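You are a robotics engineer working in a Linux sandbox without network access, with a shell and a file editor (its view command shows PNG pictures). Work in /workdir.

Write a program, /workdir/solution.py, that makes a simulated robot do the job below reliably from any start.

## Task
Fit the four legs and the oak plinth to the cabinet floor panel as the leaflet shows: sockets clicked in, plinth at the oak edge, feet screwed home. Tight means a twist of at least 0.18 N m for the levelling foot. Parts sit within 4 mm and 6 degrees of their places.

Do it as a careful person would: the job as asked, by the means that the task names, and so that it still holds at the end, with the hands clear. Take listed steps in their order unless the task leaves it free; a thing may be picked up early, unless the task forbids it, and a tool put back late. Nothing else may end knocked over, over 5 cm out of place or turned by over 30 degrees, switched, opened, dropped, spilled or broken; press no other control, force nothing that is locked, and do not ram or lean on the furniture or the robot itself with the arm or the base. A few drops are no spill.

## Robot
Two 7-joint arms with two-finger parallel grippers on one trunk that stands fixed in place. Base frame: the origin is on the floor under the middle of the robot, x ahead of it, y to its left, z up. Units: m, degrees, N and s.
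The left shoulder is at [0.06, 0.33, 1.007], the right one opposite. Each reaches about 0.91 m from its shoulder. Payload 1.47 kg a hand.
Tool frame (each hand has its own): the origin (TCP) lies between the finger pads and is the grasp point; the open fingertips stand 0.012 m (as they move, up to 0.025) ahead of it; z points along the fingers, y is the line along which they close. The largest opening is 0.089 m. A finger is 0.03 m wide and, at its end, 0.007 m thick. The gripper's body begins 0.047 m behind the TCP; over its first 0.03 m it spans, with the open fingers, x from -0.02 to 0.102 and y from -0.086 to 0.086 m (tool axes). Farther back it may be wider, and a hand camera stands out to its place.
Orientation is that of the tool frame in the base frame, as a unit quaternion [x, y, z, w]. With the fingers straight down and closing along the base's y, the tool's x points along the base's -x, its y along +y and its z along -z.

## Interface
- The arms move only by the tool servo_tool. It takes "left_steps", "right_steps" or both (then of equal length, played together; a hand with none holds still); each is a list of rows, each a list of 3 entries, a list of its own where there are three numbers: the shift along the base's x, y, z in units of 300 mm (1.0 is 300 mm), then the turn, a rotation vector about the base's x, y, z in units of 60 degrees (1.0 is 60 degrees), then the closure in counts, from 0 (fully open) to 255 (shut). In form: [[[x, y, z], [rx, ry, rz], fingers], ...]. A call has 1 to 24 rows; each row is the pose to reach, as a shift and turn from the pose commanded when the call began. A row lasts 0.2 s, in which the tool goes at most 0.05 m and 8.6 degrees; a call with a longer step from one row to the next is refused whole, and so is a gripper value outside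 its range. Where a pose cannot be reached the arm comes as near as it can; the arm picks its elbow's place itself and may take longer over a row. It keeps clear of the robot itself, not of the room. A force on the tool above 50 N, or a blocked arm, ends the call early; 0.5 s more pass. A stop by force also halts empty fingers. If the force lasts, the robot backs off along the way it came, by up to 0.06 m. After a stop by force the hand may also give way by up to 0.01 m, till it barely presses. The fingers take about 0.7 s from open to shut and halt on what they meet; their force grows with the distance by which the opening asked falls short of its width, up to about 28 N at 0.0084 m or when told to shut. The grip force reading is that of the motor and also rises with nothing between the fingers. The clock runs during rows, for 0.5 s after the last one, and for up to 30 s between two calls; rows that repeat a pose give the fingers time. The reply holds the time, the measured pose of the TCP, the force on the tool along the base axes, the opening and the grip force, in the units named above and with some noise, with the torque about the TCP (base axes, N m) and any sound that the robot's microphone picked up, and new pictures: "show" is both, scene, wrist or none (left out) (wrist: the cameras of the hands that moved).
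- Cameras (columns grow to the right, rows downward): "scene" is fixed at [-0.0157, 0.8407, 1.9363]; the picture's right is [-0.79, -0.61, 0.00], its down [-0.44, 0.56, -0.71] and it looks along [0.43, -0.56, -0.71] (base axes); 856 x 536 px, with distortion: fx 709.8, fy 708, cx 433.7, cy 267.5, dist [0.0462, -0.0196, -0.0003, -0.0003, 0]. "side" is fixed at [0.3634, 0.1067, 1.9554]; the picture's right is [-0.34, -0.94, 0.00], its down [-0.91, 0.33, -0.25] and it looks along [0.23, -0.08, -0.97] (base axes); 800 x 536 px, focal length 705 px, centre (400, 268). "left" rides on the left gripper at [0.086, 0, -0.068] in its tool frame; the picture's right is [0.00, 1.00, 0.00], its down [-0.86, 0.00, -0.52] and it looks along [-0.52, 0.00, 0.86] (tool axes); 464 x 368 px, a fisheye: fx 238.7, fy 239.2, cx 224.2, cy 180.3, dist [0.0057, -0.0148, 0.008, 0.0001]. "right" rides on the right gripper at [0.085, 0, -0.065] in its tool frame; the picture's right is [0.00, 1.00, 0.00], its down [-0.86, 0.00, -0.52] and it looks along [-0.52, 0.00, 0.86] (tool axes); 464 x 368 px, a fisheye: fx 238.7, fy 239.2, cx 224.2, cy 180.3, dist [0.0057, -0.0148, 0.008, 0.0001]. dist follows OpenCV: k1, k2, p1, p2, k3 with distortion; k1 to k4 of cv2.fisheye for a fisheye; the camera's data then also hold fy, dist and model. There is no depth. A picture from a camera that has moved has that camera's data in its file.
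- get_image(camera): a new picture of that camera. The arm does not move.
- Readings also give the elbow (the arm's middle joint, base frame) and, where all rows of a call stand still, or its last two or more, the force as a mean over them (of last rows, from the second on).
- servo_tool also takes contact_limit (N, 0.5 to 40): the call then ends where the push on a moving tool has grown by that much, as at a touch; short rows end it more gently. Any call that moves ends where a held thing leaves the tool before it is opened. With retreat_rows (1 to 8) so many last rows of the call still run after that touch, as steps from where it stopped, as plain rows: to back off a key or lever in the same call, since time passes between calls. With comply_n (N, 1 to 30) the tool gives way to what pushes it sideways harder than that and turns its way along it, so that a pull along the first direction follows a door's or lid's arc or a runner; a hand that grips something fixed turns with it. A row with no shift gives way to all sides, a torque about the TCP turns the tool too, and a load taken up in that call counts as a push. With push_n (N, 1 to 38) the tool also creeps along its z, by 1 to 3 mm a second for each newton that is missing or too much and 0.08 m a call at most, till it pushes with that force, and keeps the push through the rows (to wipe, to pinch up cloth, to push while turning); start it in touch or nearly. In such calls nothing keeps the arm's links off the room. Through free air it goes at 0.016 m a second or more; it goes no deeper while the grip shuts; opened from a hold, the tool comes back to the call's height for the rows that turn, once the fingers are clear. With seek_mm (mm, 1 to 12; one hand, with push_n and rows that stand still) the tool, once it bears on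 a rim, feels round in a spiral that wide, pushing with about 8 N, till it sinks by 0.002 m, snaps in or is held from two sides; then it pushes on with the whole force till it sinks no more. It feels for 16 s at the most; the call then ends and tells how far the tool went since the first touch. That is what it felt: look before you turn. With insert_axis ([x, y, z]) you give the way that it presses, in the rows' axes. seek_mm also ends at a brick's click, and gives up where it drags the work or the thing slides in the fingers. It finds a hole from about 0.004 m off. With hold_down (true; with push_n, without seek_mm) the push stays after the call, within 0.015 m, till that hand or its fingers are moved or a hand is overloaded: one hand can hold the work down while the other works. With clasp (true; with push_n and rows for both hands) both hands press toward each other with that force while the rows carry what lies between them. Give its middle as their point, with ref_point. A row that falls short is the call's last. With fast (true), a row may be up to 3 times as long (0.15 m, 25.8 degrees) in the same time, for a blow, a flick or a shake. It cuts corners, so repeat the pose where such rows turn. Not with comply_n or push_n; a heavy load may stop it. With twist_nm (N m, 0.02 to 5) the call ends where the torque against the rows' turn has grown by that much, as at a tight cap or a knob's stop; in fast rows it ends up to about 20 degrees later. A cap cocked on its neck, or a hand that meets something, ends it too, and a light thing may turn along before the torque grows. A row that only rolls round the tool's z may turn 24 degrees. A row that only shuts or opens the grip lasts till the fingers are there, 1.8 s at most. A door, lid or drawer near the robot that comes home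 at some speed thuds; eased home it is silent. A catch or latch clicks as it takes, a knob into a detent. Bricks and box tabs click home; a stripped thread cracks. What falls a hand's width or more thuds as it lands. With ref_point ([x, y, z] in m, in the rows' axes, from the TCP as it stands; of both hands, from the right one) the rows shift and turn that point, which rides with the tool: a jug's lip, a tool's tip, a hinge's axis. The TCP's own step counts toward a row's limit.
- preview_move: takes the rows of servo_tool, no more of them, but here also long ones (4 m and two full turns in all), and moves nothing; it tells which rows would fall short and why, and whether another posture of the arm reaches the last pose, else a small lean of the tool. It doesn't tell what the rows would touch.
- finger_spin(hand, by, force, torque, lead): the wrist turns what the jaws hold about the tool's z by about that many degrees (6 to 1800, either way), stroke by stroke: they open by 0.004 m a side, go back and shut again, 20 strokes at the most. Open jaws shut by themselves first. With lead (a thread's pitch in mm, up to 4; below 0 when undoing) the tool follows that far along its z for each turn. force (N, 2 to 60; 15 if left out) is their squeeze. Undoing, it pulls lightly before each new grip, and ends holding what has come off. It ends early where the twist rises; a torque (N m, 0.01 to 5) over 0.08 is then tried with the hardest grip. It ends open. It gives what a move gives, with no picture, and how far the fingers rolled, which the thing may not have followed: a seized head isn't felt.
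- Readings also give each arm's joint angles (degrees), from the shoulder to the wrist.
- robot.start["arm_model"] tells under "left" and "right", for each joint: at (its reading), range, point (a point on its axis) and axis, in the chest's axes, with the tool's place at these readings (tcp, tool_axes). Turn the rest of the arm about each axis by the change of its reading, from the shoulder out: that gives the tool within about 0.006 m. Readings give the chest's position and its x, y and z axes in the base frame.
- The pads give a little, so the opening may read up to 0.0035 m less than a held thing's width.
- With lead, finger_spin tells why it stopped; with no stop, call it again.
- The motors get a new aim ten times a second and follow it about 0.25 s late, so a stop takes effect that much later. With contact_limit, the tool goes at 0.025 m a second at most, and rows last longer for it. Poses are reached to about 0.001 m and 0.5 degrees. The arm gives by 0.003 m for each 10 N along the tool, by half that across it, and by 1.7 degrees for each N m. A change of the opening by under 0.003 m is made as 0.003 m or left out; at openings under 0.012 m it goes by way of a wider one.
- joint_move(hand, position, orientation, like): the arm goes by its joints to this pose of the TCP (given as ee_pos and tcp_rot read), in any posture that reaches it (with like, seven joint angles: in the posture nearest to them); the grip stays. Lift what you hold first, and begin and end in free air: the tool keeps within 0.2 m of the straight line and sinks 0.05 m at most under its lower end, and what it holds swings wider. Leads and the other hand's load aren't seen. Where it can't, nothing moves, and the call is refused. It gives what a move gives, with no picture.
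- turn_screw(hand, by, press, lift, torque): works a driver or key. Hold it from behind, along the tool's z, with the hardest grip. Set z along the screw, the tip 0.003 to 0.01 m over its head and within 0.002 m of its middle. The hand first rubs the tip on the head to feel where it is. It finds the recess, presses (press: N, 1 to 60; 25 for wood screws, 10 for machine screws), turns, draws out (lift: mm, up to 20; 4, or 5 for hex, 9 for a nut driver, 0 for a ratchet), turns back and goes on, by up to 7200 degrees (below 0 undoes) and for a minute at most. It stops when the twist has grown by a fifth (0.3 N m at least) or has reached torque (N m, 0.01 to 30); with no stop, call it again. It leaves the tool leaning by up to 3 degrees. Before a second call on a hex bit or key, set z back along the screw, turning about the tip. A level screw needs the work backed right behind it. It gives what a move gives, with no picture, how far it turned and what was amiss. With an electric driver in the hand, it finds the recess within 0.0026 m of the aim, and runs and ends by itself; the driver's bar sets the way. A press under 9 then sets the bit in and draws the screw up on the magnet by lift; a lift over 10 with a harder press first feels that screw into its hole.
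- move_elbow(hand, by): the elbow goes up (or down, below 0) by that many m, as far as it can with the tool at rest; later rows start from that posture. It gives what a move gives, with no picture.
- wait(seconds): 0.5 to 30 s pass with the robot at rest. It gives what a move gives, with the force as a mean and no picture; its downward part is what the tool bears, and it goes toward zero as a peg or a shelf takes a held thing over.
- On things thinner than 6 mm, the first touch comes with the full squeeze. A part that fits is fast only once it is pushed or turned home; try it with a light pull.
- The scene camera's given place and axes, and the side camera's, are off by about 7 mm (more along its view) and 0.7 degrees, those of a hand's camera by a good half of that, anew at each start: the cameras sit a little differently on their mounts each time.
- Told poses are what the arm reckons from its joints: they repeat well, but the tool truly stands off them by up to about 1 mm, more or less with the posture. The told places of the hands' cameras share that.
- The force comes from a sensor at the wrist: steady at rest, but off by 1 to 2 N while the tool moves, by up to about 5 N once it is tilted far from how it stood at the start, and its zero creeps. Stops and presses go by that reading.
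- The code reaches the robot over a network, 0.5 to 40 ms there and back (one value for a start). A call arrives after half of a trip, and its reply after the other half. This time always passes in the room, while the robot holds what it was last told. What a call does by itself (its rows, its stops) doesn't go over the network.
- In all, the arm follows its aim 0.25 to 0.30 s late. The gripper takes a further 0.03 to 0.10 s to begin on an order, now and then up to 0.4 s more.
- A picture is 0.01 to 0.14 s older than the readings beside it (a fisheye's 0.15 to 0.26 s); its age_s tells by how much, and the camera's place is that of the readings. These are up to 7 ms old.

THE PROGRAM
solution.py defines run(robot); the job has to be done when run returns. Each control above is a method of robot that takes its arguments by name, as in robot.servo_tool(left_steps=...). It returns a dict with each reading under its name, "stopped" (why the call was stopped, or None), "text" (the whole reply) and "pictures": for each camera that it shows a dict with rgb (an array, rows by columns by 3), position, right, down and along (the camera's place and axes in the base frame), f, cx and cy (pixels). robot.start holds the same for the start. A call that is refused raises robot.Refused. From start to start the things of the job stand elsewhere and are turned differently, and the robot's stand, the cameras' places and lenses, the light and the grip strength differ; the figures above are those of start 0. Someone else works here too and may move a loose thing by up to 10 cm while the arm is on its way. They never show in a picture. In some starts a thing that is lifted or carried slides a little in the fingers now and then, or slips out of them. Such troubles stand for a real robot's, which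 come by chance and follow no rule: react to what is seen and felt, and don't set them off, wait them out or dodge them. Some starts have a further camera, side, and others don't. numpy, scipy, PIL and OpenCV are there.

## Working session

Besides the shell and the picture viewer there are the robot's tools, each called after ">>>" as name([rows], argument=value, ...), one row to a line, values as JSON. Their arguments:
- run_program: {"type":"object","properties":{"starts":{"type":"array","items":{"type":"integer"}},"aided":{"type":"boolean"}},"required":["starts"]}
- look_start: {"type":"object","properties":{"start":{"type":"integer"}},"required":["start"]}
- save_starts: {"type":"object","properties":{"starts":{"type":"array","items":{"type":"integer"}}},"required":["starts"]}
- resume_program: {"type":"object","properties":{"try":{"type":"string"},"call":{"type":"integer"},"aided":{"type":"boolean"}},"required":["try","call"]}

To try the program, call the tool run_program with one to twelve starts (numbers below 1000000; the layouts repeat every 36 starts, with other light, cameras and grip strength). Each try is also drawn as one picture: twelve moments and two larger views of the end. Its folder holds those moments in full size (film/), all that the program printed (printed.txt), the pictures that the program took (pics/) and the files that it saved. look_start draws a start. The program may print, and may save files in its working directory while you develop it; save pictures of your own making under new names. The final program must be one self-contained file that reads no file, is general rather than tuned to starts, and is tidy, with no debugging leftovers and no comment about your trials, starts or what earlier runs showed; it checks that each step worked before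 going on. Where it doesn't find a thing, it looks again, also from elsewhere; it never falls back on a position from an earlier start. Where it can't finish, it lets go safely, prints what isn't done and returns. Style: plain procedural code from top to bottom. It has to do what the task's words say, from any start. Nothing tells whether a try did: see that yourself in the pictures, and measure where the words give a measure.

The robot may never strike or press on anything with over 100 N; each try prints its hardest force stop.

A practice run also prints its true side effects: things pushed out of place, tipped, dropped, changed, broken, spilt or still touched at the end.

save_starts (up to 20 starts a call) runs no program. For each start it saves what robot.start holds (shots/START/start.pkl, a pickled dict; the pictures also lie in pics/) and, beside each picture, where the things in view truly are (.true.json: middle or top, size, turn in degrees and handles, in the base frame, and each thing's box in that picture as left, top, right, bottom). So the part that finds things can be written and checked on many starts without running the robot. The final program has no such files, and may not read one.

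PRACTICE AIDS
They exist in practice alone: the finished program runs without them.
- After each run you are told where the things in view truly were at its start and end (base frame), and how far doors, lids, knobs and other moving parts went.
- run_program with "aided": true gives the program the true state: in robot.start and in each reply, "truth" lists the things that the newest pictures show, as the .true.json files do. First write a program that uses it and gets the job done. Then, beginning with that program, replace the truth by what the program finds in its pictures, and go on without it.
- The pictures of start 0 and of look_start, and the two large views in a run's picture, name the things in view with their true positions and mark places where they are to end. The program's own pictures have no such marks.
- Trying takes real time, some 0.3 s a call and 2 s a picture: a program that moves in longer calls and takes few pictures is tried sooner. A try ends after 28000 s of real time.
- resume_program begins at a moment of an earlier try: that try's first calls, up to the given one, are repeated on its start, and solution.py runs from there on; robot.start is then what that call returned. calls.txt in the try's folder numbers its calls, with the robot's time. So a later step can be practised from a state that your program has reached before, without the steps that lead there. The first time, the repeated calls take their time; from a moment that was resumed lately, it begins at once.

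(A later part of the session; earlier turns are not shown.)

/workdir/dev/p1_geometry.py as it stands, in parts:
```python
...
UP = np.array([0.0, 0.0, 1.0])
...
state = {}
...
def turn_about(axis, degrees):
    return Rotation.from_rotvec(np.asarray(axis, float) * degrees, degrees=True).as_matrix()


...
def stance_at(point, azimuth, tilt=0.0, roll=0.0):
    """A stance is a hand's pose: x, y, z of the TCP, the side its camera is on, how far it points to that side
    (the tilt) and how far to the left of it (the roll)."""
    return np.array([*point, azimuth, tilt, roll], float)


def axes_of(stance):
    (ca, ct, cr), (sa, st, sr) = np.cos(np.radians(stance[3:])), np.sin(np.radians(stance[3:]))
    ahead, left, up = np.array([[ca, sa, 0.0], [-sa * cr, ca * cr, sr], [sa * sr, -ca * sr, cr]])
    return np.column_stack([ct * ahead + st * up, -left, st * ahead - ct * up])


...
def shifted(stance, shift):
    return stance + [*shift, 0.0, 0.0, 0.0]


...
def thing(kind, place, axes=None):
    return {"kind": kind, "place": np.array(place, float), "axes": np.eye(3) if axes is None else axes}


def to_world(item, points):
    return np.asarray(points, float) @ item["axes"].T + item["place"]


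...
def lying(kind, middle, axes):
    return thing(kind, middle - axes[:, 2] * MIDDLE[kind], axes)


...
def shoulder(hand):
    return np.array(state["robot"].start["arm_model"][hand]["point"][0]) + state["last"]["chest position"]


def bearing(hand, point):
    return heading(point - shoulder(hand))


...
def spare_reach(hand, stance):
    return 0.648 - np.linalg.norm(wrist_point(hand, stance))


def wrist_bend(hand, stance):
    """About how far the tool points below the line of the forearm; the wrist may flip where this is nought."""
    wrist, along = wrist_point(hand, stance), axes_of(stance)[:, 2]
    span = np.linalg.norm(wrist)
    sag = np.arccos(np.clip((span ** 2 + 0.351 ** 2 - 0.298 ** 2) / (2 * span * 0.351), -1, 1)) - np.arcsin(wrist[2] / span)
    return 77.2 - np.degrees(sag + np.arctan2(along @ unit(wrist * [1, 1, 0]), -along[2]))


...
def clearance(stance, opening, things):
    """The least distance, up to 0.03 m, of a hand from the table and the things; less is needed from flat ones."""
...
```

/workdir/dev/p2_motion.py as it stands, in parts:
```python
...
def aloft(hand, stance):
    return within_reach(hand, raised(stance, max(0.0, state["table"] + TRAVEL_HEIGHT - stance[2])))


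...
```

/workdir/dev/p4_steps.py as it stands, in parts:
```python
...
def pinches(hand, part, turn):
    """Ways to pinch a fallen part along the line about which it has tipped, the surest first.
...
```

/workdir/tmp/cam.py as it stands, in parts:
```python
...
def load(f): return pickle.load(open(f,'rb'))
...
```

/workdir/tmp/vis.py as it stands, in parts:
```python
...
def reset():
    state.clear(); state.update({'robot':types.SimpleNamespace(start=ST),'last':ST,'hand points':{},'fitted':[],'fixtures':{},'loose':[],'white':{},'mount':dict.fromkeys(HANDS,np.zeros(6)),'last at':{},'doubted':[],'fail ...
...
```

View /workdir/tmp/ends.png

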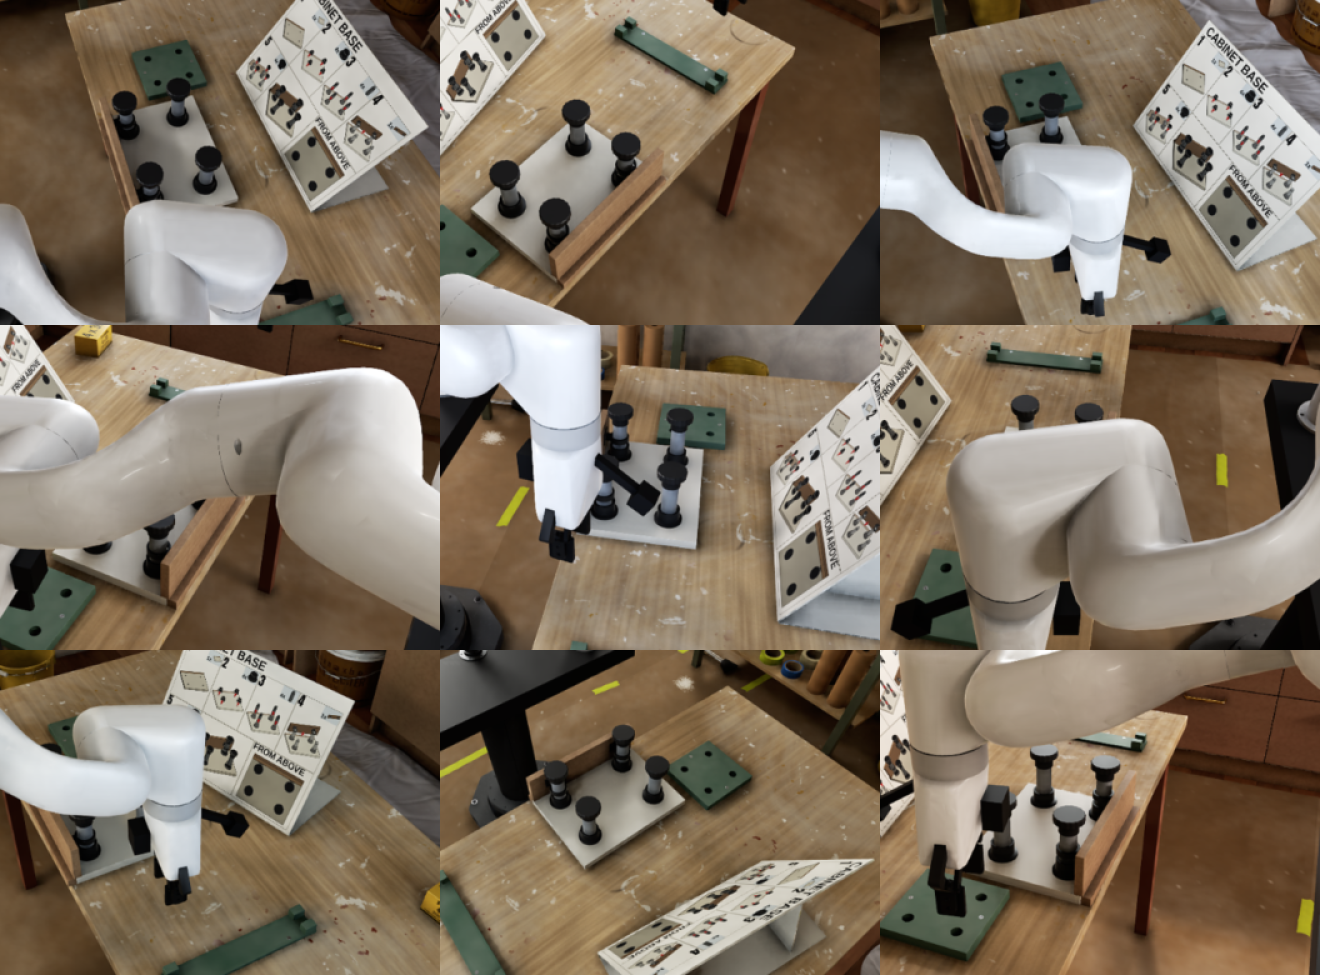

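View /workdir/start0/pics/000_side.png

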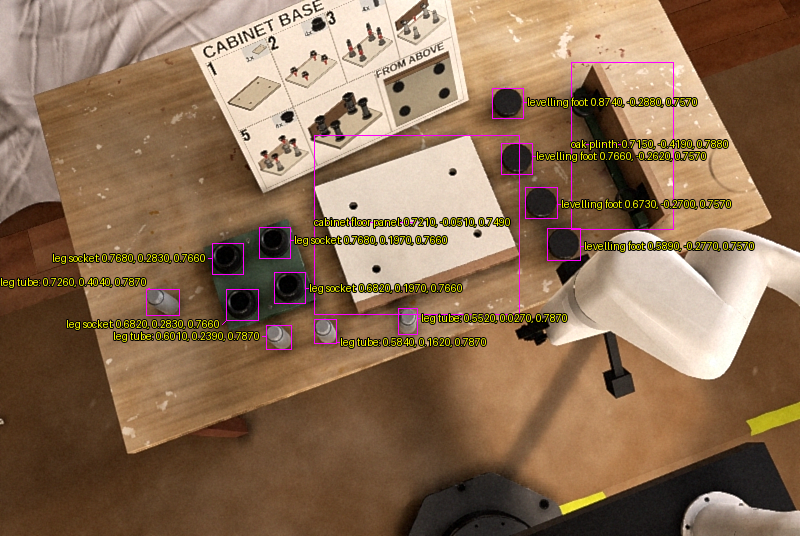

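>>> run_program(starts=[150,151,152,153,154,155,156,157,158,159,160,161])

```text
start 150: the program ran to its end; ended at 845 s after 451 calls; force stops 0; side effects: none; picture: runs/030_start150/film.png
truly, at the start (base frame, m): cabinet floor panel middle [0.706, -0.088, 0.749], turned -80.0 degrees; leg tube middle [0.572, 0.164, 0.787], turned -114.0 degrees; leg tube middle [0.602, 0.227, 0.787], turned -73.0 degrees; leg tube middle [0.587, 0.287, 0.787], turned -115.0 degrees; leg tube middle [0.716, 0.393, 0.787], turned -90.0 degrees; oak plinth middle [0.715, -0.419, 0.788], turned 0.0 degrees; leg socket middle [0.682, 0.283, 0.766], turned -90.0 degrees; levelling foot middle [0.56, -0.301, 0.757], turned -89.0 degrees; leg socket middle [0.682, 0.197, 0.766], turned -90.0 degrees; levelling foot middle [0.646, -0.318, 0.757], turned -55.0 degrees; leg socket middle [0.768, 0.283, 0.766], turned -90.0 degrees; levelling foot middle [0.728, -0.307, 0.757], turned -87.0 degrees; leg socket middle [0.768, 0.197, 0.766], turned -90.0 degrees; levelling foot middle [0.823, -0.329, 0.757], turned -89.0 degrees
truly, at the end (base frame, m): cabinet floor panel middle [0.63, -0.017, 0.749], turned -91.0 degrees; leg tube middle [0.569, -0.111, 0.811], turned 126.0 degrees; leg tube middle [0.693, -0.113, 0.811], turned 167.0 degrees; leg tube middle [0.572, 0.079, 0.811], turned 158.0 degrees; leg tube middle [0.696, 0.077, 0.811], turned 147.0 degrees; oak plinth middle [0.557, -0.016, 0.798], turned -91.0 degrees; leg socket middle [0.572, 0.079, 0.766], turned -130.0 degrees; levelling foot middle [0.572, 0.079, 0.86], turned -138.0 degrees; leg socket middle [0.693, -0.113, 0.766], turned 142.0 degrees; levelling foot middle [0.693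, -0.113, 0.86], turned -103.0 degrees; leg socket middle [0.569, -0.111, 0.766], turned -138.0 degrees; levelling foot middle [0.569, -0.111, 0.86], turned -138.0 degrees; leg socket middle [0.696, 0.077, 0.766], turned -115.0 degrees; levelling foot middle [0.696, 0.077, 0.86], turned -126.0 degrees
Foot 1 is tight at 0.34 N m.
Foot 3 is tight at 0.33 N m.
Foot 2 is tight at 0.33 N m.
Foot 4 is tight at 0.34 N m.
All four legs and the plinth are fitted.

start 151: the program ran to its end; ended at 852 s after 444 calls; force stops 0; side effects: none; picture: runs/030_start151/film.png
truly, at the start (base frame, m): cabinet floor panel middle [0.721, -0.073, 0.749], turned -74.0 degrees; leg tube middle [0.582, 0.143, 0.787], turned -112.0 degrees; leg tube middle [0.555, 0.212, 0.787], turned -117.0 degrees; leg tube middle [0.6, 0.299, 0.787], turned -82.0 degrees; leg tube middle [0.707, 0.382, 0.787], turned -117.0 degrees; oak plinth middle [0.715, -0.419, 0.788], turned 0.0 degrees; leg socket middle [0.682, 0.283, 0.766], turned -90.0 degrees; levelling foot middle [0.583, -0.31, 0.757], turned -116.0 degrees; leg socket middle [0.682, 0.197, 0.766], turned -90.0 degrees; levelling foot middle [0.67, -0.295, 0.757], turned -93.0 degrees; leg socket middle [0.768, 0.283, 0.766], turned -90.0 degrees; levelling foot middle [0.755, -0.328, 0.757], turned -111.0 degrees; leg socket middle [0.768, 0.197, 0.766], turned -90.0 degrees; levelling foot middle [0.837, -0.326, 0.757], turned -86.0 degrees
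truly, at the end (base frame, m): cabinet floor panel middle [0.631, -0.016, 0.749], turned -90.0 degrees; leg tube middle [0.694, -0.111, 0.811], turned 127.0 degrees; leg tube middle [0.57, -0.11, 0.811], turned 78.0 degrees; leg tube middle [0.572, 0.08, 0.811], turned 163.0 degrees; leg tube middle [0.695, 0.079, 0.811], turned 121.0 degrees; oak plinth middle [0.557, -0.015, 0.798], turned -90.0 degrees; leg socket middle [0.571, 0.08, 0.766], turned -134.0 degrees; levelling foot middle [0.57, -0.11, 0.86], turned -173.0 degrees; leg socket middle [0.694, -0.111, 0.766], turned -143.0 degrees; levelling foot middle [0.694, -0.111, 0.86], turned -151.0 degrees; leg socket middle [0.695, 0.079, 0.766], turned -127.0 degrees; levelling foot middle [0.572, 0.08, 0.86], turned -147.0 degrees; leg socket middle [0.57, -0.11, 0.766], turned -105.0 degrees; levelling foot middle [0.695, 0.079, 0.86], turned -131.0 degrees
Foot 1 is tight at 0.47 N m.
Foot 3 is tight at 0.54 N m.
Foot 2 is tight at 0.34 N m.
Foot 4 is tight at 0.35 N m.
All four legs and the plinth are fitted.

start 152: the program ran to its end; ended at 867 s after 455 calls; force stops 0; side effects: none; picture: runs/030_start152/film.png
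truly, at the start (base frame, m): cabinet floor panel middle [0.72, -0.092, 0.749], turned -86.0 degrees; leg tube middle [0.686, 0.106, 0.787], turned -56.0 degrees; leg tube middle [0.595, 0.221, 0.787], turned -112.0 degrees; leg tube middle [0.559, 0.275, 0.787], turned -98.0 degrees; leg tube middle [0.663, 0.406, 0.787], turned -63.0 degrees; oak plinth middle [0.715, -0.419, 0.788], turned 0.0 degrees; leg socket middle [0.682, 0.283, 0.766], turned -90.0 degrees; levelling foot middle [0.582, -0.305, 0.757], turned -95.0 degrees; leg socket middle [0.682, 0.197, 0.766], turned -90.0 degrees; levelling foot middle [0.674, -0.314, 0.757], turned -75.0 degrees; leg socket middle [0.768, 0.283, 0.766], turned -90.0 degrees; levelling foot middle [0.752, -0.3, 0.757], turned -90.0 degrees; leg socket middle [0.768, 0.197, 0.766], turned -90.0 degrees; levelling foot middle [0.849, -0.304, 0.757], turned -57.0 degrees
truly, at the end (base frame, m): cabinet floor panel middle [0.633, -0.017, 0.749], turned -90.0 degrees; leg tube middle [0.572, -0.112, 0.811], turned -162.0 degrees; leg tube middle [0.572, 0.079, 0.811], turned 135.0 degrees; leg tube middle [0.697, -0.111, 0.811], turned 130.0 degrees; leg tube middle [0.696, 0.079, 0.811], turned -145.0 degrees; oak plinth middle [0.557, -0.017, 0.798], turned -90.0 degrees; leg socket middle [0.572, 0.078, 0.766], turned -122.0 degrees; levelling foot middle [0.697, -0.111, 0.86], turned -173.0 degrees; leg socket middle [0.697, -0.112, 0.766], turned -143.0 degrees; levelling foot middle [0.572, 0.079, 0.86], turned -131.0 degrees; leg socket middle [0.573, -0.112, 0.766], turned -131.0 degrees; levelling foot middle [0.572, -0.112, 0.86], turned -149.0 degrees; leg socket middle [0.696, 0.078, 0.766], turned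 -108.0 degrees; levelling foot middle [0.696, 0.079, 0.86], turned -106.0 degrees
Foot 1 is tight at 0.63 N m.
Foot 3 is tight at 0.44 N m.
Foot 2 is tight at 0.36 N m.
Foot 4 is tight at 0.35 N m.
All four legs and the plinth are fitted.

start 153: the program ran to its end; ended at 828 s after 444 calls; force stops 0; side effects: none; picture: runs/030_start153/film.png
truly, at the start (base frame, m): cabinet floor panel middle [0.698, -0.082, 0.749], turned -78.0 degrees; leg tube middle [0.57, 0.129, 0.787], turned -87.0 degrees; leg tube middle [0.588, 0.178, 0.787], turned -86.0 degrees; leg tube middle [0.578, 0.284, 0.787], turned -76.0 degrees; leg tube middle [0.645, 0.373, 0.787], turned -80.0 degrees; oak plinth middle [0.715, -0.419, 0.788], turned 0.0 degrees; leg socket middle [0.682, 0.283, 0.766], turned -90.0 degrees; levelling foot middle [0.582, -0.312, 0.757], turned -82.0 degrees; leg socket middle [0.682, 0.197, 0.766], turned -90.0 degrees; levelling foot middle [0.659, -0.33, 0.757], turned -90.0 degrees; leg socket middle [0.768, 0.283, 0.766], turned -90.0 degrees; levelling foot middle [0.755, -0.337, 0.757], turned -82.0 degrees; leg socket middle [0.768, 0.197, 0.766], turned -90.0 degrees; levelling foot middle [0.833, -0.322, 0.757], turned -84.0 degrees; leaflet middle [1.003, -0.144, 0.873], turned -83.0 degrees
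truly, at the end (base frame, m): cabinet floor panel middle [0.63, -0.016, 0.749], turned -90.0 degrees; leg tube middle [0.571, -0.111, 0.811], turned 148.0 degrees; leg tube middle [0.695, -0.111, 0.811], turned 150.0 degrees; leg tube middle [0.571, 0.079, 0.811], turned 169.0 degrees; leg tube middle [0.694, 0.079, 0.811], turned 159.0 degrees; oak plinth middle [0.557, -0.016, 0.798], turned -90.0 degrees; leg socket middle [0.57, 0.079, 0.766], turned -132.0 degrees; levelling foot middle [0.571, 0.079, 0.86], turned -120.0 degrees; leg socket middle [0.694, -0.111, 0.766], turned -149.0 degrees; levelling foot middle [0.695, -0.111, 0.86], turned -150.0 degrees; leg socket middle [0.694, 0.079, 0.766], turned -124.0 degrees; levelling foot middle [0.571, -0.111, 0.86], turned -145.0 degrees; leg socket middle [0.57, -0.111, 0.766], turned -132.0 degrees; levelling foot middle [0.694, 0.079, 0.86], turned -129.0 degrees
Foot 1 is tight at 0.35 N m.
Foot 3 is tight at 0.61 N m.
Foot 2 is tight at 0.41 N m.
Foot 4 is tight at 0.36 N m.
All four legs and the plinth are fitted.

start 154: the program ran to its end; ended at 857 s after 441 calls; force stops 0; side effects: none; picture: runs/030_start154/film.png
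truly, at the start (base frame, m): cabinet floor panel middle [0.713, -0.063, 0.749], turned -82.0 degrees; leg tube middle [0.618, 0.139, 0.787], turned -109.0 degrees; leg tube middle [0.615, 0.235, 0.787], turned -86.0 degrees; leg tube middle [0.556, 0.251, 0.787], turned -95.0 degrees; leg tube middle [0.624, 0.396, 0.787], turned -106.0 degrees; oak plinth middle [0.715, -0.419, 0.788], turned 0.0 degrees; leg socket middle [0.682, 0.283, 0.766], turned -90.0 degrees; levelling foot middle [0.569, -0.297, 0.757], turned -84.0 degrees; leg socket middle [0.682, 0.197, 0.766], turned -90.0 degrees; levelling foot middle [0.646, -0.278, 0.757], turned -99.0 degrees; leg socket middle [0.768, 0.283, 0.766], turned -90.0 degrees; levelling foot middle [0.742, -0.33, 0.757], turned -115.0 degrees; leg socket middle [0.768, 0.197, 0.766], turned -90.0 degrees; levelling foot middle [0.853, -0.289, 0.757], turned -91.0 degrees
truly, at the end (base frame, m): cabinet floor panel middle [0.632, -0.016, 0.749], turned -90.0 degrees; leg tube middle [0.572, -0.111, 0.811], turned 137.0 degrees; leg tube middle [0.573, 0.08, 0.811], turned 152.0 degrees; leg tube middle [0.696, -0.111, 0.811], turned 133.0 degrees; leg tube middle [0.697, 0.078, 0.811], turned 136.0 degrees; oak plinth middle [0.558, -0.016, 0.798], turned -90.0 degrees; leg socket middle [0.573, 0.079, 0.766], turned -125.0 degrees; levelling foot middle [0.573, 0.08, 0.86], turned -144.0 degrees; leg socket middle [0.695, -0.111, 0.766], turned -155.0 degrees; levelling foot middle [0.696, -0.111, 0.86], turned -170.0 degrees; leg socket middle [0.571, -0.111, 0.766], turned -136.0 degrees; levelling foot middle [0.572, -0.111, 0.86], turned -171.0 degrees; leg socket middle [0.697, 0.079, 0.766], turned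 -111.0 degrees; levelling foot middle [0.697, 0.078, 0.86], turned -140.0 degrees
Foot 1 is tight at 0.55 N m.
Foot 3 is tight at 0.55 N m.
Foot 2 is tight at 0.33 N m.
Foot 4 is tight at 0.35 N m.
All four legs and the plinth are fitted.

start 155: the program ran to its end; ended at 862 s after 456 calls; force stops 0; side effects: none; picture: runs/030_start155/film.png
truly, at the start (base frame, m): cabinet floor panel middle [0.72, -0.062, 0.749], turned -109.0 degrees; leg tube middle [0.569, 0.16, 0.787], turned -109.0 degrees; leg tube middle [0.576, 0.218, 0.787], turned -90.0 degrees; leg tube middle [0.593, 0.299, 0.787], turned -110.0 degrees; leg tube middle [0.667, 0.366, 0.787], turned -92.0 degrees; oak plinth middle [0.715, -0.419, 0.788], turned 0.0 degrees; leg socket middle [0.682, 0.283, 0.766], turned -90.0 degrees; levelling foot middle [0.581, -0.328, 0.757], turned -98.0 degrees; leg socket middle [0.682, 0.197, 0.766], turned -90.0 degrees; levelling foot middle [0.671, -0.311, 0.757], turned -96.0 degrees; leg socket middle [0.768, 0.283, 0.766], turned -90.0 degrees; levelling foot middle [0.754, -0.311, 0.757], turned -96.0 degrees; leg socket middle [0.768, 0.197, 0.766], turned -90.0 degrees; levelling foot middle [0.882, -0.3, 0.757], turned -126.0 degrees
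truly, at the end (base frame, m): cabinet floor panel middle [0.632, -0.017, 0.749], turned -91.0 degrees; leg tube middle [0.697, 0.076, 0.811], turned -180.0 degrees; leg tube middle [0.694, -0.114, 0.811], turned 158.0 degrees; leg tube middle [0.574, 0.078, 0.811], turned 129.0 degrees; leg tube middle [0.57, -0.112, 0.811], turned 167.0 degrees; oak plinth middle [0.557, -0.016, 0.798], turned -91.0 degrees; leg socket middle [0.574, 0.079, 0.766], turned -70.0 degrees; levelling foot middle [0.574, 0.078, 0.86], turned -138.0 degrees; leg socket middle [0.694, -0.114, 0.766], turned -111.0 degrees; levelling foot middle [0.694, -0.114, 0.86], turned -157.0 degrees; leg socket middle [0.698, 0.076, 0.766], turned -65.0 degrees; levelling foot middle [0.57, -0.112, 0.86], turned -155.0 degrees; leg socket middle [0.57, -0.111, 0.766], turned -102.0 degrees; levelling foot middle [0.697, 0.076, 0.86], turned 176.0 degrees
Foot 1 is tight at 0.33 N m.
Foot 3 is tight at 0.35 N m.
Foot 2 is tight at 0.33 N m.
Foot 4 is tight at 0.41 N m.
All four legs and the plinth are fitted.

start 156: the program ran to its end; ended at 810 s after 436 calls; force stops 0; side effects: none; picture: runs/030_start156/film.png
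truly, at the start (base frame, m): cabinet floor panel middle [0.674, -0.08, 0.749], turned -99.0 degrees; leg tube middle [0.664, 0.127, 0.787], turned -107.0 degrees; leg tube middle [0.559, 0.173, 0.787], turned -125.0 degrees; leg tube middle [0.596, 0.243, 0.787], turned -103.0 degrees; leg tube middle [0.584, 0.311, 0.787], turned -97.0 degrees; oak plinth middle [0.715, -0.419, 0.788], turned 0.0 degrees; leg socket middle [0.682, 0.283, 0.766], turned -90.0 degrees; levelling foot middle [0.588, -0.341, 0.757], turned -92.0 degrees; leg socket middle [0.682, 0.197, 0.766], turned -90.0 degrees; levelling foot middle [0.661, -0.317, 0.757], turned -83.0 degrees; leg socket middle [0.768, 0.283, 0.766], turned -90.0 degrees; levelling foot middle [0.742, -0.342, 0.757], turned -89.0 degrees; leg socket middle [0.768, 0.197, 0.766], turned -90.0 degrees; levelling foot middle [0.895, -0.313, 0.757], turned -60.0 degrees
truly, at the end (base frame, m): cabinet floor panel middle [0.632, -0.017, 0.749], turned -91.0 degrees; leg tube middle [0.695, -0.112, 0.811], turned 148.0 degrees; leg tube middle [0.571, -0.111, 0.811], turned 131.0 degrees; leg tube middle [0.697, 0.078, 0.811], turned 154.0 degrees; leg tube middle [0.573, 0.079, 0.811], turned -177.0 degrees; oak plinth middle [0.558, -0.016, 0.798], turned -91.0 degrees; leg socket middle [0.573, 0.079, 0.766], turned -109.0 degrees; levelling foot middle [0.573, 0.079, 0.86], turned -131.0 degrees; leg socket middle [0.697, 0.078, 0.766], turned -54.0 degrees; levelling foot middle [0.695, -0.112, 0.86], turned -152.0 degrees; leg socket middle [0.571, -0.111, 0.766], turned -122.0 degrees; levelling foot middle [0.571, -0.111, 0.86], turned -142.0 degrees; leg socket middle [0.695, -0.112, 0.766], turned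 -69.0 degrees; levelling foot middle [0.697, 0.078, 0.86], turned -129.0 degrees
Foot 1 is tight at 0.39 N m.
Foot 3 is tight at 0.33 N m.
Foot 2 is tight at 0.33 N m.
Foot 4 is tight at 0.59 N m.
All four legs and the plinth are fitted.

start 157: the program ran to its end; ended at 1073 s after 556 calls; force stops 0; side effects: none; picture: runs/030_start157/film.png
truly, at the start (base frame, m): cabinet floor panel middle [0.708, -0.09, 0.749], turned -81.0 degrees; leg tube middle [0.589, 0.136, 0.787], turned -79.0 degrees; leg tube middle [0.588, 0.2, 0.787], turned -105.0 degrees; leg tube middle [0.562, 0.287, 0.787], turned -88.0 degrees; leg tube middle [0.591, 0.375, 0.787], turned -70.0 degrees; oak plinth middle [0.715, -0.419, 0.788], turned 0.0 degrees; leg socket middle [0.682, 0.283, 0.766], turned -90.0 degrees; levelling foot middle [0.579, -0.322, 0.757], turned -93.0 degrees; leg socket middle [0.682, 0.197, 0.766], turned -90.0 degrees; levelling foot middle [0.677, -0.303, 0.757], turned -93.0 degrees; leg socket middle [0.768, 0.283, 0.766], turned -90.0 degrees; levelling foot middle [0.751, -0.315, 0.757], turned -89.0 degrees; leg socket middle [0.768, 0.197, 0.766], turned -90.0 degrees; levelling foot middle [0.828, -0.314, 0.757], turned -93.0 degrees
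truly, at the end (base frame, m): cabinet floor panel middle [0.631, -0.018, 0.749], turned -92.0 degrees; leg tube middle [0.692, -0.115, 0.811], turned -117.0 degrees; leg tube middle [0.569, -0.111, 0.811], turned -172.0 degrees; leg tube middle [0.698, 0.074, 0.811], turned -124.0 degrees; leg tube middle [0.574, 0.078, 0.811], turned -113.0 degrees; oak plinth middle [0.557, -0.016, 0.798], turned -92.0 degrees; leg socket middle [0.574, 0.078, 0.766], turned -130.0 degrees; levelling foot middle [0.569, -0.111, 0.869], turned -70.0 degrees; leg socket middle [0.692, -0.115, 0.766], turned -118.0 degrees; levelling foot middle [0.692, -0.115, 0.869], turned -87.0 degrees; leg socket middle [0.568, -0.112, 0.766], turned -139.0 degrees; levelling foot middle [0.574, 0.078, 0.869], turned -51.0 degrees; leg socket middle [0.698, 0.075, 0.766], turned -114.0 degrees; levelling foot middle [0.974, -0.392, 0.757], turned -173.0 degrees
the tube slipped out of the right hand; looking again
the foot is not seen where it was; looking again
the foot slipped out of the right hand; looking again
no foot can be brought to its place; looking again
no foot can be brought to its place; looking again
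no foot can be brought to its place; looking again
no foot can be brought to its place; looking again
no foot can be brought to its place; looking again
no foot can be brought to its place; looking again
no foot can be brought to its place; looking again
Not done: 1 x foot, 4 x tight

start 158: the program ran to its end; ended at 833 s after 444 calls; force stops 0; side effects: none; picture: runs/030_start158/film.png
truly, at the start (base frame, m): cabinet floor panel middle [0.67, -0.068, 0.749], turned -93.0 degrees; leg tube middle [0.564, 0.123, 0.787], turned -110.0 degrees; leg tube middle [0.588, 0.214, 0.787], turned -81.0 degrees; leg tube middle [0.597, 0.274, 0.787], turned -68.0 degrees; leg tube middle [0.59, 0.345, 0.787], turned -80.0 degrees; oak plinth middle [0.715, -0.419, 0.788], turned 0.0 degrees; leg socket middle [0.682, 0.283, 0.766], turned -90.0 degrees; levelling foot middle [0.583, -0.314, 0.757], turned -87.0 degrees; leg socket middle [0.682, 0.197, 0.766], turned -90.0 degrees; levelling foot middle [0.664, -0.295, 0.757], turned -75.0 degrees; leg socket middle [0.768, 0.283, 0.766], turned -90.0 degrees; levelling foot middle [0.75, -0.303, 0.757], turned -112.0 degrees; leg socket middle [0.768, 0.197, 0.766], turned -90.0 degrees; levelling foot middle [0.853, -0.316, 0.757], turned -122.0 degrees
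truly, at the end (base frame, m): cabinet floor panel middle [0.63, -0.018, 0.749], turned -91.0 degrees; leg tube middle [0.694, -0.113, 0.811], turned 152.0 degrees; leg tube middle [0.569, -0.112, 0.811], turned 160.0 degrees; leg tube middle [0.572, 0.078, 0.811], turned -120.0 degrees; leg tube middle [0.695, 0.077, 0.811], turned -179.0 degrees; oak plinth middle [0.556, -0.017, 0.798], turned -91.0 degrees; leg socket middle [0.57, -0.112, 0.766], turned -127.0 degrees; levelling foot middle [0.694, -0.113, 0.86], turned -136.0 degrees; leg socket middle [0.571, 0.078, 0.766], turned -112.0 degrees; levelling foot middle [0.572, 0.078, 0.86], turned -126.0 degrees; leg socket middle [0.695, 0.077, 0.766], turned -109.0 degrees; levelling foot middle [0.569, -0.112, 0.86], turned 178.0 degrees; leg socket middle [0.694, -0.113, 0.766], turned -70.0 degrees; levelling foot middle [0.695, 0.077, 0.86], turned -160.0 degrees
Foot 1 is tight at 0.33 N m.
Foot 3 is tight at 0.35 N m.
Foot 2 is tight at 0.35 N m.
Foot 4 is tight at 0.39 N m.
All four legs and the plinth are fitted.

start 159: the program ran to its end; ended at 843 s after 441 calls; force stops 0; side effects: none; picture: runs/030_start159/film.png
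truly, at the start (base frame, m): cabinet floor panel middle [0.716, -0.091, 0.749], turned -90.0 degrees; leg tube middle [0.703, 0.117, 0.787], turned -123.0 degrees; leg tube middle [0.601, 0.233, 0.787], turned -93.0 degrees; leg tube middle [0.586, 0.164, 0.787], turned -100.0 degrees; leg tube middle [0.633, 0.4, 0.787], turned -113.0 degrees; oak plinth middle [0.715, -0.419, 0.788], turned 0.0 degrees; leg socket middle [0.682, 0.283, 0.766], turned -90.0 degrees; levelling foot middle [0.572, -0.305, 0.757], turned -82.0 degrees; leg socket middle [0.682, 0.197, 0.766], turned -90.0 degrees; levelling foot middle [0.646, -0.287, 0.757], turned -92.0 degrees; leg socket middle [0.768, 0.283, 0.766], turned -90.0 degrees; levelling foot middle [0.749, -0.323, 0.757], turned -122.0 degrees; leg socket middle [0.768, 0.197, 0.766], turned -90.0 degrees; levelling foot middle [0.874, -0.317, 0.757], turned -65.0 degrees
truly, at the end (base frame, m): cabinet floor panel middle [0.631, -0.016, 0.749], turned -90.0 degrees; leg tube middle [0.694, -0.111, 0.811], turned 142.0 degrees; leg tube middle [0.696, 0.079, 0.811], turned 149.0 degrees; leg tube middle [0.57, -0.111, 0.811], turned 152.0 degrees; leg tube middle [0.572, 0.079, 0.811], turned 137.0 degrees; oak plinth middle [0.557, -0.016, 0.798], turned -90.0 degrees; leg socket middle [0.572, 0.08, 0.766], turned -117.0 degrees; levelling foot middle [0.694, -0.111, 0.86], turned -138.0 degrees; leg socket middle [0.694, -0.111, 0.766], turned -169.0 degrees; levelling foot middle [0.57, -0.111, 0.86], turned -150.0 degrees; leg socket middle [0.57, -0.11, 0.766], turned -128.0 degrees; levelling foot middle [0.572, 0.079, 0.86], turned -159.0 degrees; leg socket middle [0.696, 0.079, 0.766], turned -114.0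 degrees; levelling foot middle [0.696, 0.079, 0.86], turned -129.0 degrees
Foot 1 is tight at 0.55 N m.
Foot 3 is tight at 0.45 N m.
Foot 2 is tight at 0.34 N m.
Foot 4 is tight at 0.33 N m.
All four legs and the plinth are fitted.

start 160: the program ran to its end; ended at 833 s after 449 calls; force stops 0; side effects: none; picture: runs/030_start160/film.png
truly, at the start (base frame, m): cabinet floor panel middle [0.7, -0.092, 0.749], turned -84.0 degrees; leg tube middle [0.586, 0.118, 0.787], turned -121.0 degrees; leg tube middle [0.593, 0.19, 0.787], turned -119.0 degrees; leg tube middle [0.561, 0.254, 0.787], turned -117.0 degrees; leg tube middle [0.587, 0.351, 0.787], turned -105.0 degrees; oak plinth middle [0.715, -0.419, 0.788], turned 0.0 degrees; leg socket middle [0.682, 0.283, 0.766], turned -90.0 degrees; levelling foot middle [0.589, -0.317, 0.757], turned -87.0 degrees; leg socket middle [0.682, 0.197, 0.766], turned -90.0 degrees; levelling foot middle [0.666, -0.308, 0.757], turned -86.0 degrees; leg socket middle [0.768, 0.283, 0.766], turned -90.0 degrees; levelling foot middle [0.761, -0.325, 0.757], turned -97.0 degrees; leg socket middle [0.768, 0.197, 0.766], turned -90.0 degrees; levelling foot middle [0.841, -0.307, 0.757], turned -96.0 degrees
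truly, at the end (base frame, m): cabinet floor panel middle [0.632, -0.016, 0.749], turned -90.0 degrees; leg tube middle [0.571, -0.11, 0.811], turned 113.0 degrees; leg tube middle [0.695, -0.111, 0.811], turned 93.0 degrees; leg tube middle [0.696, 0.079, 0.811], turned 115.0 degrees; leg tube middle [0.573, 0.08, 0.811], turned 133.0 degrees; oak plinth middle [0.558, -0.015, 0.798], turned -91.0 degrees; leg socket middle [0.572, 0.079, 0.766], turned -125.0 degrees; levelling foot middle [0.573, 0.08, 0.86], turned -134.0 degrees; leg socket middle [0.695, -0.111, 0.766], turned -125.0 degrees; levelling foot middle [0.571, -0.11, 0.86], turned -151.0 degrees; leg socket middle [0.696, 0.079, 0.766], turned -119.0 degrees; levelling foot middle [0.695, -0.111, 0.86], turned -169.0 degrees; leg socket middle [0.571, -0.111, 0.766], turned -128.0 degrees; levelling foot middle [0.696, 0.079, 0.86], turned -162.0 degrees
Foot 1 is tight at 0.59 N m.
Foot 3 is tight at 0.33 N m.
Foot 2 is tight at 0.39 N m.
Foot 4 is tight at 0.52 N m.
All four legs and the plinth are fitted.

start 161: the program ran to its end; ended at 990 s after 525 calls; force stops 0; side effects: none; picture: runs/030_start161/film.png
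truly, at the start (base frame, m): cabinet floor panel middle [0.693, -0.048, 0.749], turned -88.0 degrees; leg tube middle [0.545, 0.178, 0.787], turned -91.0 degrees; leg tube middle [0.578, 0.236, 0.787], turned -86.0 degrees; leg tube middle [0.575, 0.292, 0.787], turned -73.0 degrees; leg tube middle [0.574, 0.36, 0.787], turned -103.0 degrees; oak plinth middle [0.715, -0.419, 0.788], turned 0.0 degrees; leg socket middle [0.682, 0.283, 0.766], turned -90.0 degrees; levelling foot middle [0.582, -0.288, 0.757], turned -89.0 degrees; leg socket middle [0.682, 0.197, 0.766], turned -90.0 degrees; levelling foot middle [0.661, -0.332, 0.757], turned -87.0 degrees; leg socket middle [0.768, 0.283, 0.766], turned -90.0 degrees; levelling foot middle [0.735, -0.29, 0.757], turned -95.0 degrees; leg socket middle [0.768, 0.197, 0.766], turned -90.0 degrees; levelling foot middle [0.894, -0.201, 0.757], turned -73.0 degrees
truly, at the end (base frame, m): cabinet floor panel middle [0.633, -0.018, 0.749], turned -90.0 degrees; leg tube middle [0.697, -0.113, 0.811], turned 153.0 degrees; leg tube middle [0.697, 0.077, 0.811], turned 179.0 degrees; leg tube middle [0.573, 0.077, 0.811], turned -126.0 degrees; leg tube middle [0.572, -0.113, 0.811], turned 127.0 degrees; oak plinth middle [0.559, -0.018, 0.798], turned -91.0 degrees; leg socket middle [0.573, 0.077, 0.766], turned -118.0 degrees; levelling foot middle [0.572, -0.113, 0.86], turned -153.0 degrees; leg socket middle [0.697, -0.113, 0.766], turned -137.0 degrees; levelling foot middle [0.697, -0.113, 0.86], turned -150.0 degrees; leg socket middle [0.697, 0.077, 0.766], turned -115.0 degrees; levelling foot middle [0.573, 0.077, 0.86], turned -144.0 degrees; leg socket middle [0.573, -0.113, 0.766], turned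 -121.0 degrees; levelling foot middle [0.697, 0.077, 0.86], turned -95.0 degrees
the socket slipped out of the left hand; looking again
the foot is not seen where it was; looking again
the foot does not seem to have gone in; looking again
Foot 1 is tight at 0.34 N m.
Foot 3 is tight at 0.33 N m.
Foot 2 is tight at 0.64 N m.
Foot 4 is tight at 0.36 N m.
All four legs and the plinth are fitted.
```

View /workdir/runs/030_start157/film.png

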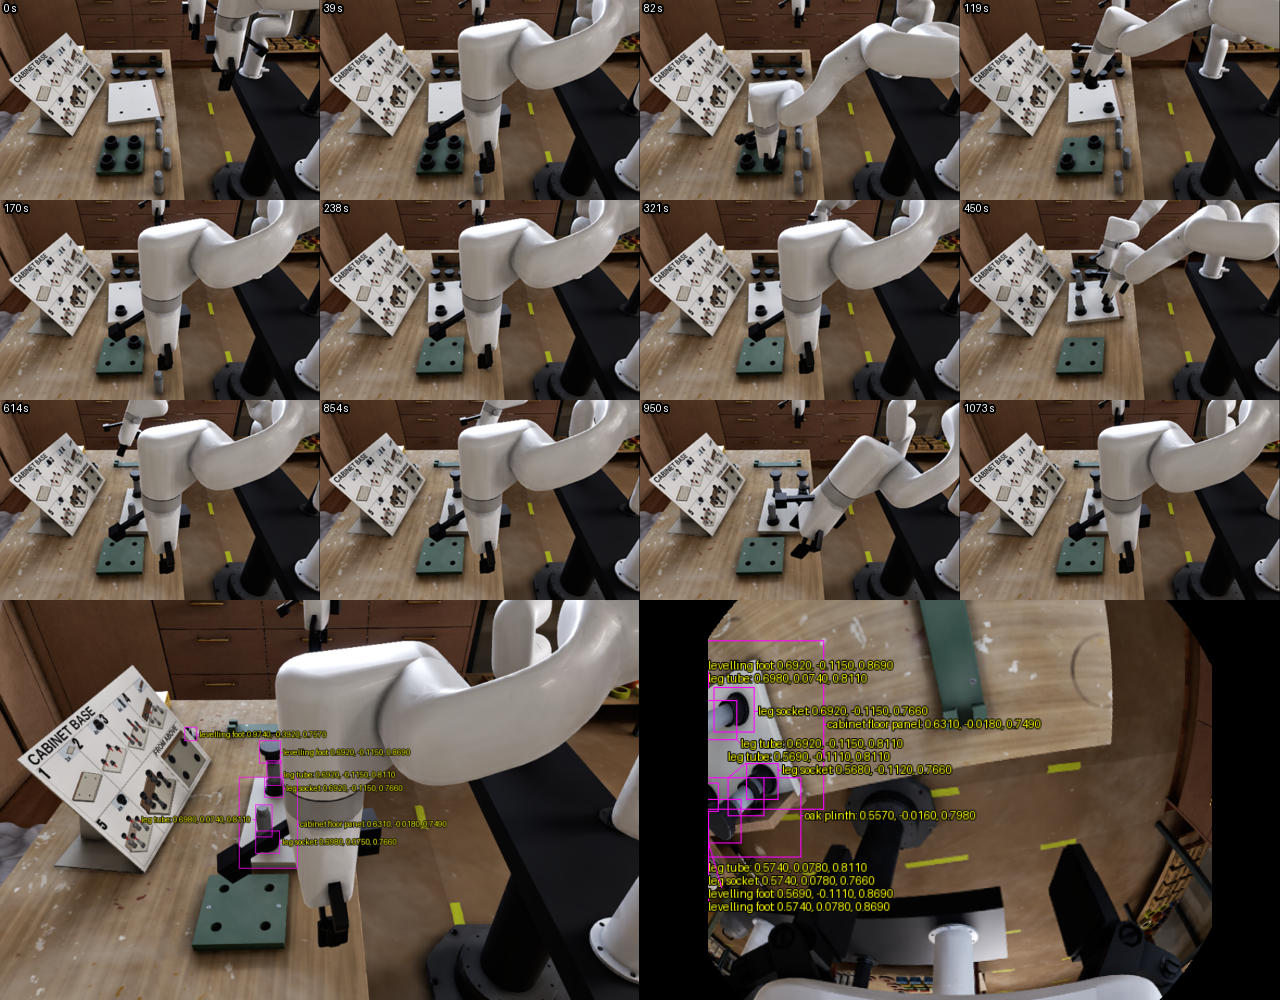

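```bash
cd /workdir && ls runs/030_start157/pics | grep png | tr '\n' ' '; cat runs/030_start157/pics/$(ls runs/030_start157/pics | grep json | tail -1) | head -c 700; sed -n '255,345p' runs/030_start157/calls.txt | awk '{printf "%s:%s:%s ", $1,$2,substr($4,1,3)}'
```

```text
000_left.png 000_right.png 000_scene.png 000_side.png 006_left.png 010_left.png 015_right.png 018_right.png 022_right.png 026_right.png 029_right.png 035_left.png 038_left.png 042_left.png 047_left.png 053_left.png 059_left.png 073_left.png 077_left.png 083_left.png 096_left.png 102_left.png 108_left.png 124_right.png 128_right.png 133_right.png 148_left.png 152_left.png 157_left.png 172_right.png 175_right.png 184_left.png 187_left.png 192_right.png 195_right.png 201_left.png 206_right.png 211_right.png 226_right.png 239_right.png 242_right.png 247_right.png 259_right.png 262_right.png 268_right.png 296_right.png 300_right.png 303_right.png 309_right.png 320_right.png 324_right.png 329_right.png 340_right.png 343_right.png 348_right.png 358_right.png 364_left.png 367_left.png 371_right.png 374_right.png 378_right.png 382_right.png 388_right.png 399_right.png 403_right.png 412_left.png 415_left.png 419_right.png 422_right.png 427_right.png 431_right.png 435_right.png 439_left.png 442_left.png 447_right.png 450_right.png 454_right.png 459_right.png 463_right.png 470_left.png 473_left.png 477_right.png 480_right.png 485_right.png 489_right.png 493_right.png 497_left.png 500_left.png 504_right.png 507_right.png 512_right.png 516_right.png 520_right.png 527_left.png 530_left.png 534_right.png 538_right.png 542_right.png 546_right.png 550_right.png 555_left.png 558_left.png 562_right.png 565_right.png 569_right.png 573_right.png 578_right.png 585_left.png 588_left.png 592_right.png 595_right.png 600_right.png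 604_right.png 608_right.png {"position": [0.7427, -0.5297, 1.05], "right": [0.8839, -0.4676, 0.008], "down": [-0.4497, -0.8543, -0.2604], "along": [0.1286, 0.2266, -0.9655], "f": 238.7, "cx": 224.2, "cy": 180.3, "fy": 239.2, "dist": [0.0057, -0.0148, 0.008, 0.0001], "model": "fisheye", "age_s": 0.225}255:459.3:ser 256:462.1:ser 257:463.1:wai 258:463.1:get 259:466.9:ser 260:467.8:ser 261:468.8:wai 262:468.8:get 263:472.1:ser 264:473.1:wai 265:473.1:get 266:474.4:ser 267:476.0:ser 268:480.0:ser 269:481.0:wai 270:481.0:get 271:483.1:ser 272:487.3:ser 273:488.7:ser 274:490.1:ser 275:491.0:ser 276:492.6:ser 277:498.7:ser 278:499.6:ser 279:500.6:wai 280:500.6:get 281:503.5:ser 282:504.5:ser 283:505.5:wai 284:505.5:get 285:507.1:ser 286:508.4:ser 287:512.2:ser 288:513.2:wai 289:513.2:get 290:514.7:ser 291:516.7:ser 292:518.0:ser 293:519.4:ser 294:520.4:ser 295:521.6:ser 296:525.9:ser 297:526.7:ser 298:527.7:wai 299:527.7:get 300:529.8:ser 301:530.9:wai 302:530.9:get 303:532.7:ser 304:534.0:ser 305:536.8:ser 306:537.8:wai 307:537.9:get 308:539.5:ser 309:541.5:ser 310:542.8:ser 311:544.2:ser 312:545.4:ser 313:546.5:ser 314:549.9:ser 315:550.6:ser 316:551.7:wai 317:551.7:get 318:553.7:ser 319:555.5:ser 320:557.5:ser 321:558.5:wai 322:558.5:get 323:560.7:ser 324:561.7:wai 325:561.7:get 326:564.1:ser 327:566.0:ser 328:567.1:wai 329:567.1:get 330:569.3:ser 331:570.3:wai 332:570.3:get 333:575.3:ser 334:576.3:ser 335:577.3:wai 336:577.3:get 337:579.4:ser 338:580.4:ser 339:581.4:wai 340:581.4:get 341:583.2:ser 342:584.5:ser 343:587.3:ser 344:588.3:wai 345:588.3:get 
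```

```bash
cd /workdir && python3 - <<'EOF'
import cv2, numpy as np, json
n=['358_right','374_right','399_right','403_right','427_right','431_right']
ims=[]
for k in n:
    im=cv2.imread(f'runs/030_start157/pics/{k}.png'); im=(255*(im/255.)**0.7).astype(np.uint8)
    cv2.putText(im,k,(5,18),0,0.6,(0,255,255),1); ims.append(im)
    print(k,json.load(open(f'runs/030_start157/pics/{k}.json'))['position'])
cv2.imwrite('tmp/a.png',np.vstack([np.hstack(ims[:3]),np.hstack(ims[3:])]))
EOF
sed -n '372,392p' runs/030_start157/calls.txt | tr '\n' ';'
```

```text
358_right [0.765, -0.2992, 0.8752]
374_right [0.6441, -0.1196, 1.1028]
399_right [0.879, -0.3123, 0.9057]
403_right [0.88, -0.3125, 0.8692]
427_right [0.797, -0.2215, 1.0515]
431_right [0.8682, -0.3818, 1.0223]
372 626.2 s servo_tool;373 628.2 s servo_tool;374 629.2 s wait;375 629.2 s get_image;376 631.4 s servo_tool;377 632.4 s wait;378 632.4 s get_image;379 655.5 s preview_move;380 659.7 s servo_tool;381 660.7 s wait;382 660.7 s get_image;383 660.8 s preview_move;384 664.7 s servo_tool;385 665.7 s wait;386 665.7 s get_image;387 665.8 s preview_move;388 669.7 s servo_tool;389 670.8 s wait;390 670.8 s get_image;391 676.0 s servo_tool;392 685.1 s servo_tool;
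```

View /workdir/tmp/a.png

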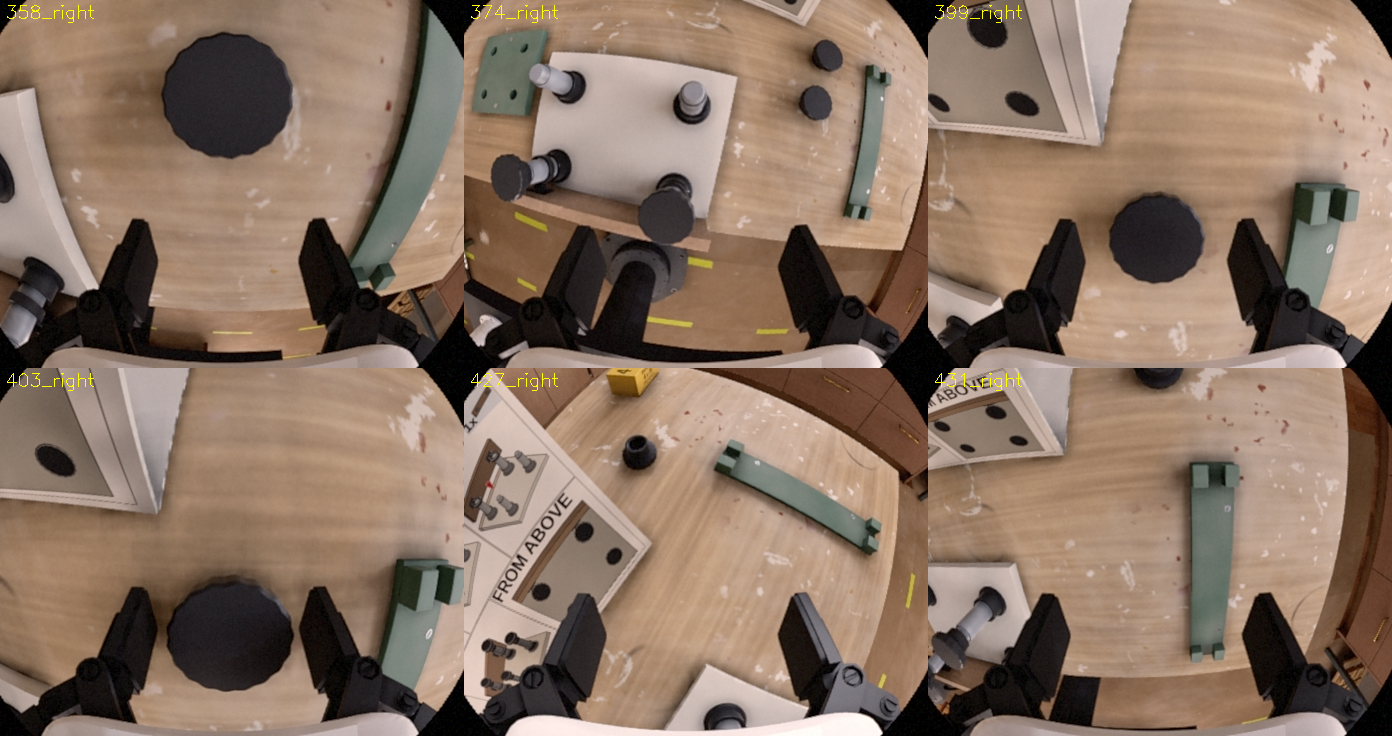

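```bash
cd /workdir && cat > tmp/far.py <<'EOF'
from vis import *
reset(); state['table']=0.74
print(shoulder('right'))
state['panel']=thing('panel',[0.631,-0.018,0.758])
for x in (0.92,0.95,0.974,1.0,1.02):
    part=lying('foot',np.array([x,-0.392,0.757]),turn_about([1,0,0],180)); state['loose']=[part]
    o=[]
    for tilt in (40,50,60,70,80):
        st=stance_at(to_world(part,UP*0.004),bearing('right',part['place']),tilt)
        st=shifted(st,-0.008*axes_of(st)[:,2])
        o.append('t%d sp %.3f wb %.0f/%.0f cl %.3f'%(tilt,spare_reach('right',st),wrist_bend('right',st),wrist_bend('right',aloft('right',st)),clearance(st,0.055,[])))
    print(x,' | '.join(o), len(pinches('right',part,95)), len(pinches('right',part,0)))
EOF
cd tmp && python3 far.py
```

```text
[ 0.0601 -0.3301  1.007 ]
0.92 t40 sp 0.002 wb 24/35 cl 0.023 | t50 sp 0.016 wb 3/16 cl 0.022 | t60 sp -0.033 wb 14/-2 cl 0.023 | t70 sp -0.005 wb 0/7 cl 0.017 | t80 sp 0.013 wb -24/-10 cl -0.026 1 6
0.95 t40 sp -0.028 wb 30/35 cl 0.023 | t50 sp -0.013 wb 16/21 cl 0.022 | t60 sp -0.063 wb 14/7 cl 0.023 | t70 sp -0.035 wb 1/7 cl 0.017 | t80 sp -0.017 wb -13/-6 cl -0.026 0 0
0.974 t40 sp -0.052 wb 30/35 cl 0.023 | t50 sp -0.037 wb 16/23 cl 0.022 | t60 sp -0.086 wb 14/8 cl 0.023 | t70 sp -0.059 wb 1/7 cl 0.017 | t80 sp -0.040 wb -13/-7 cl -0.026 0 0
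1.0 t40 sp -0.077 wb 30/35 cl 0.023 | t50 sp -0.062 wb 17/23 cl 0.022 | t60 sp -0.112 wb 14/9 cl 0.023 | t70 sp -0.085 wb 1/7 cl 0.017 | t80 sp -0.066 wb -12/-6 cl -0.026 0 0
1.02 t40 sp -0.097 wb 30/35 cl 0.023 | t50 sp -0.082 wb 17/23 cl 0.022 | t60 sp -0.132 wb 14/9 cl 0.023 | t70 sp -0.104 wb 1/7 cl 0.017 | t80 sp -0.085 wb -12/-6 cl -0.026 0 0
```

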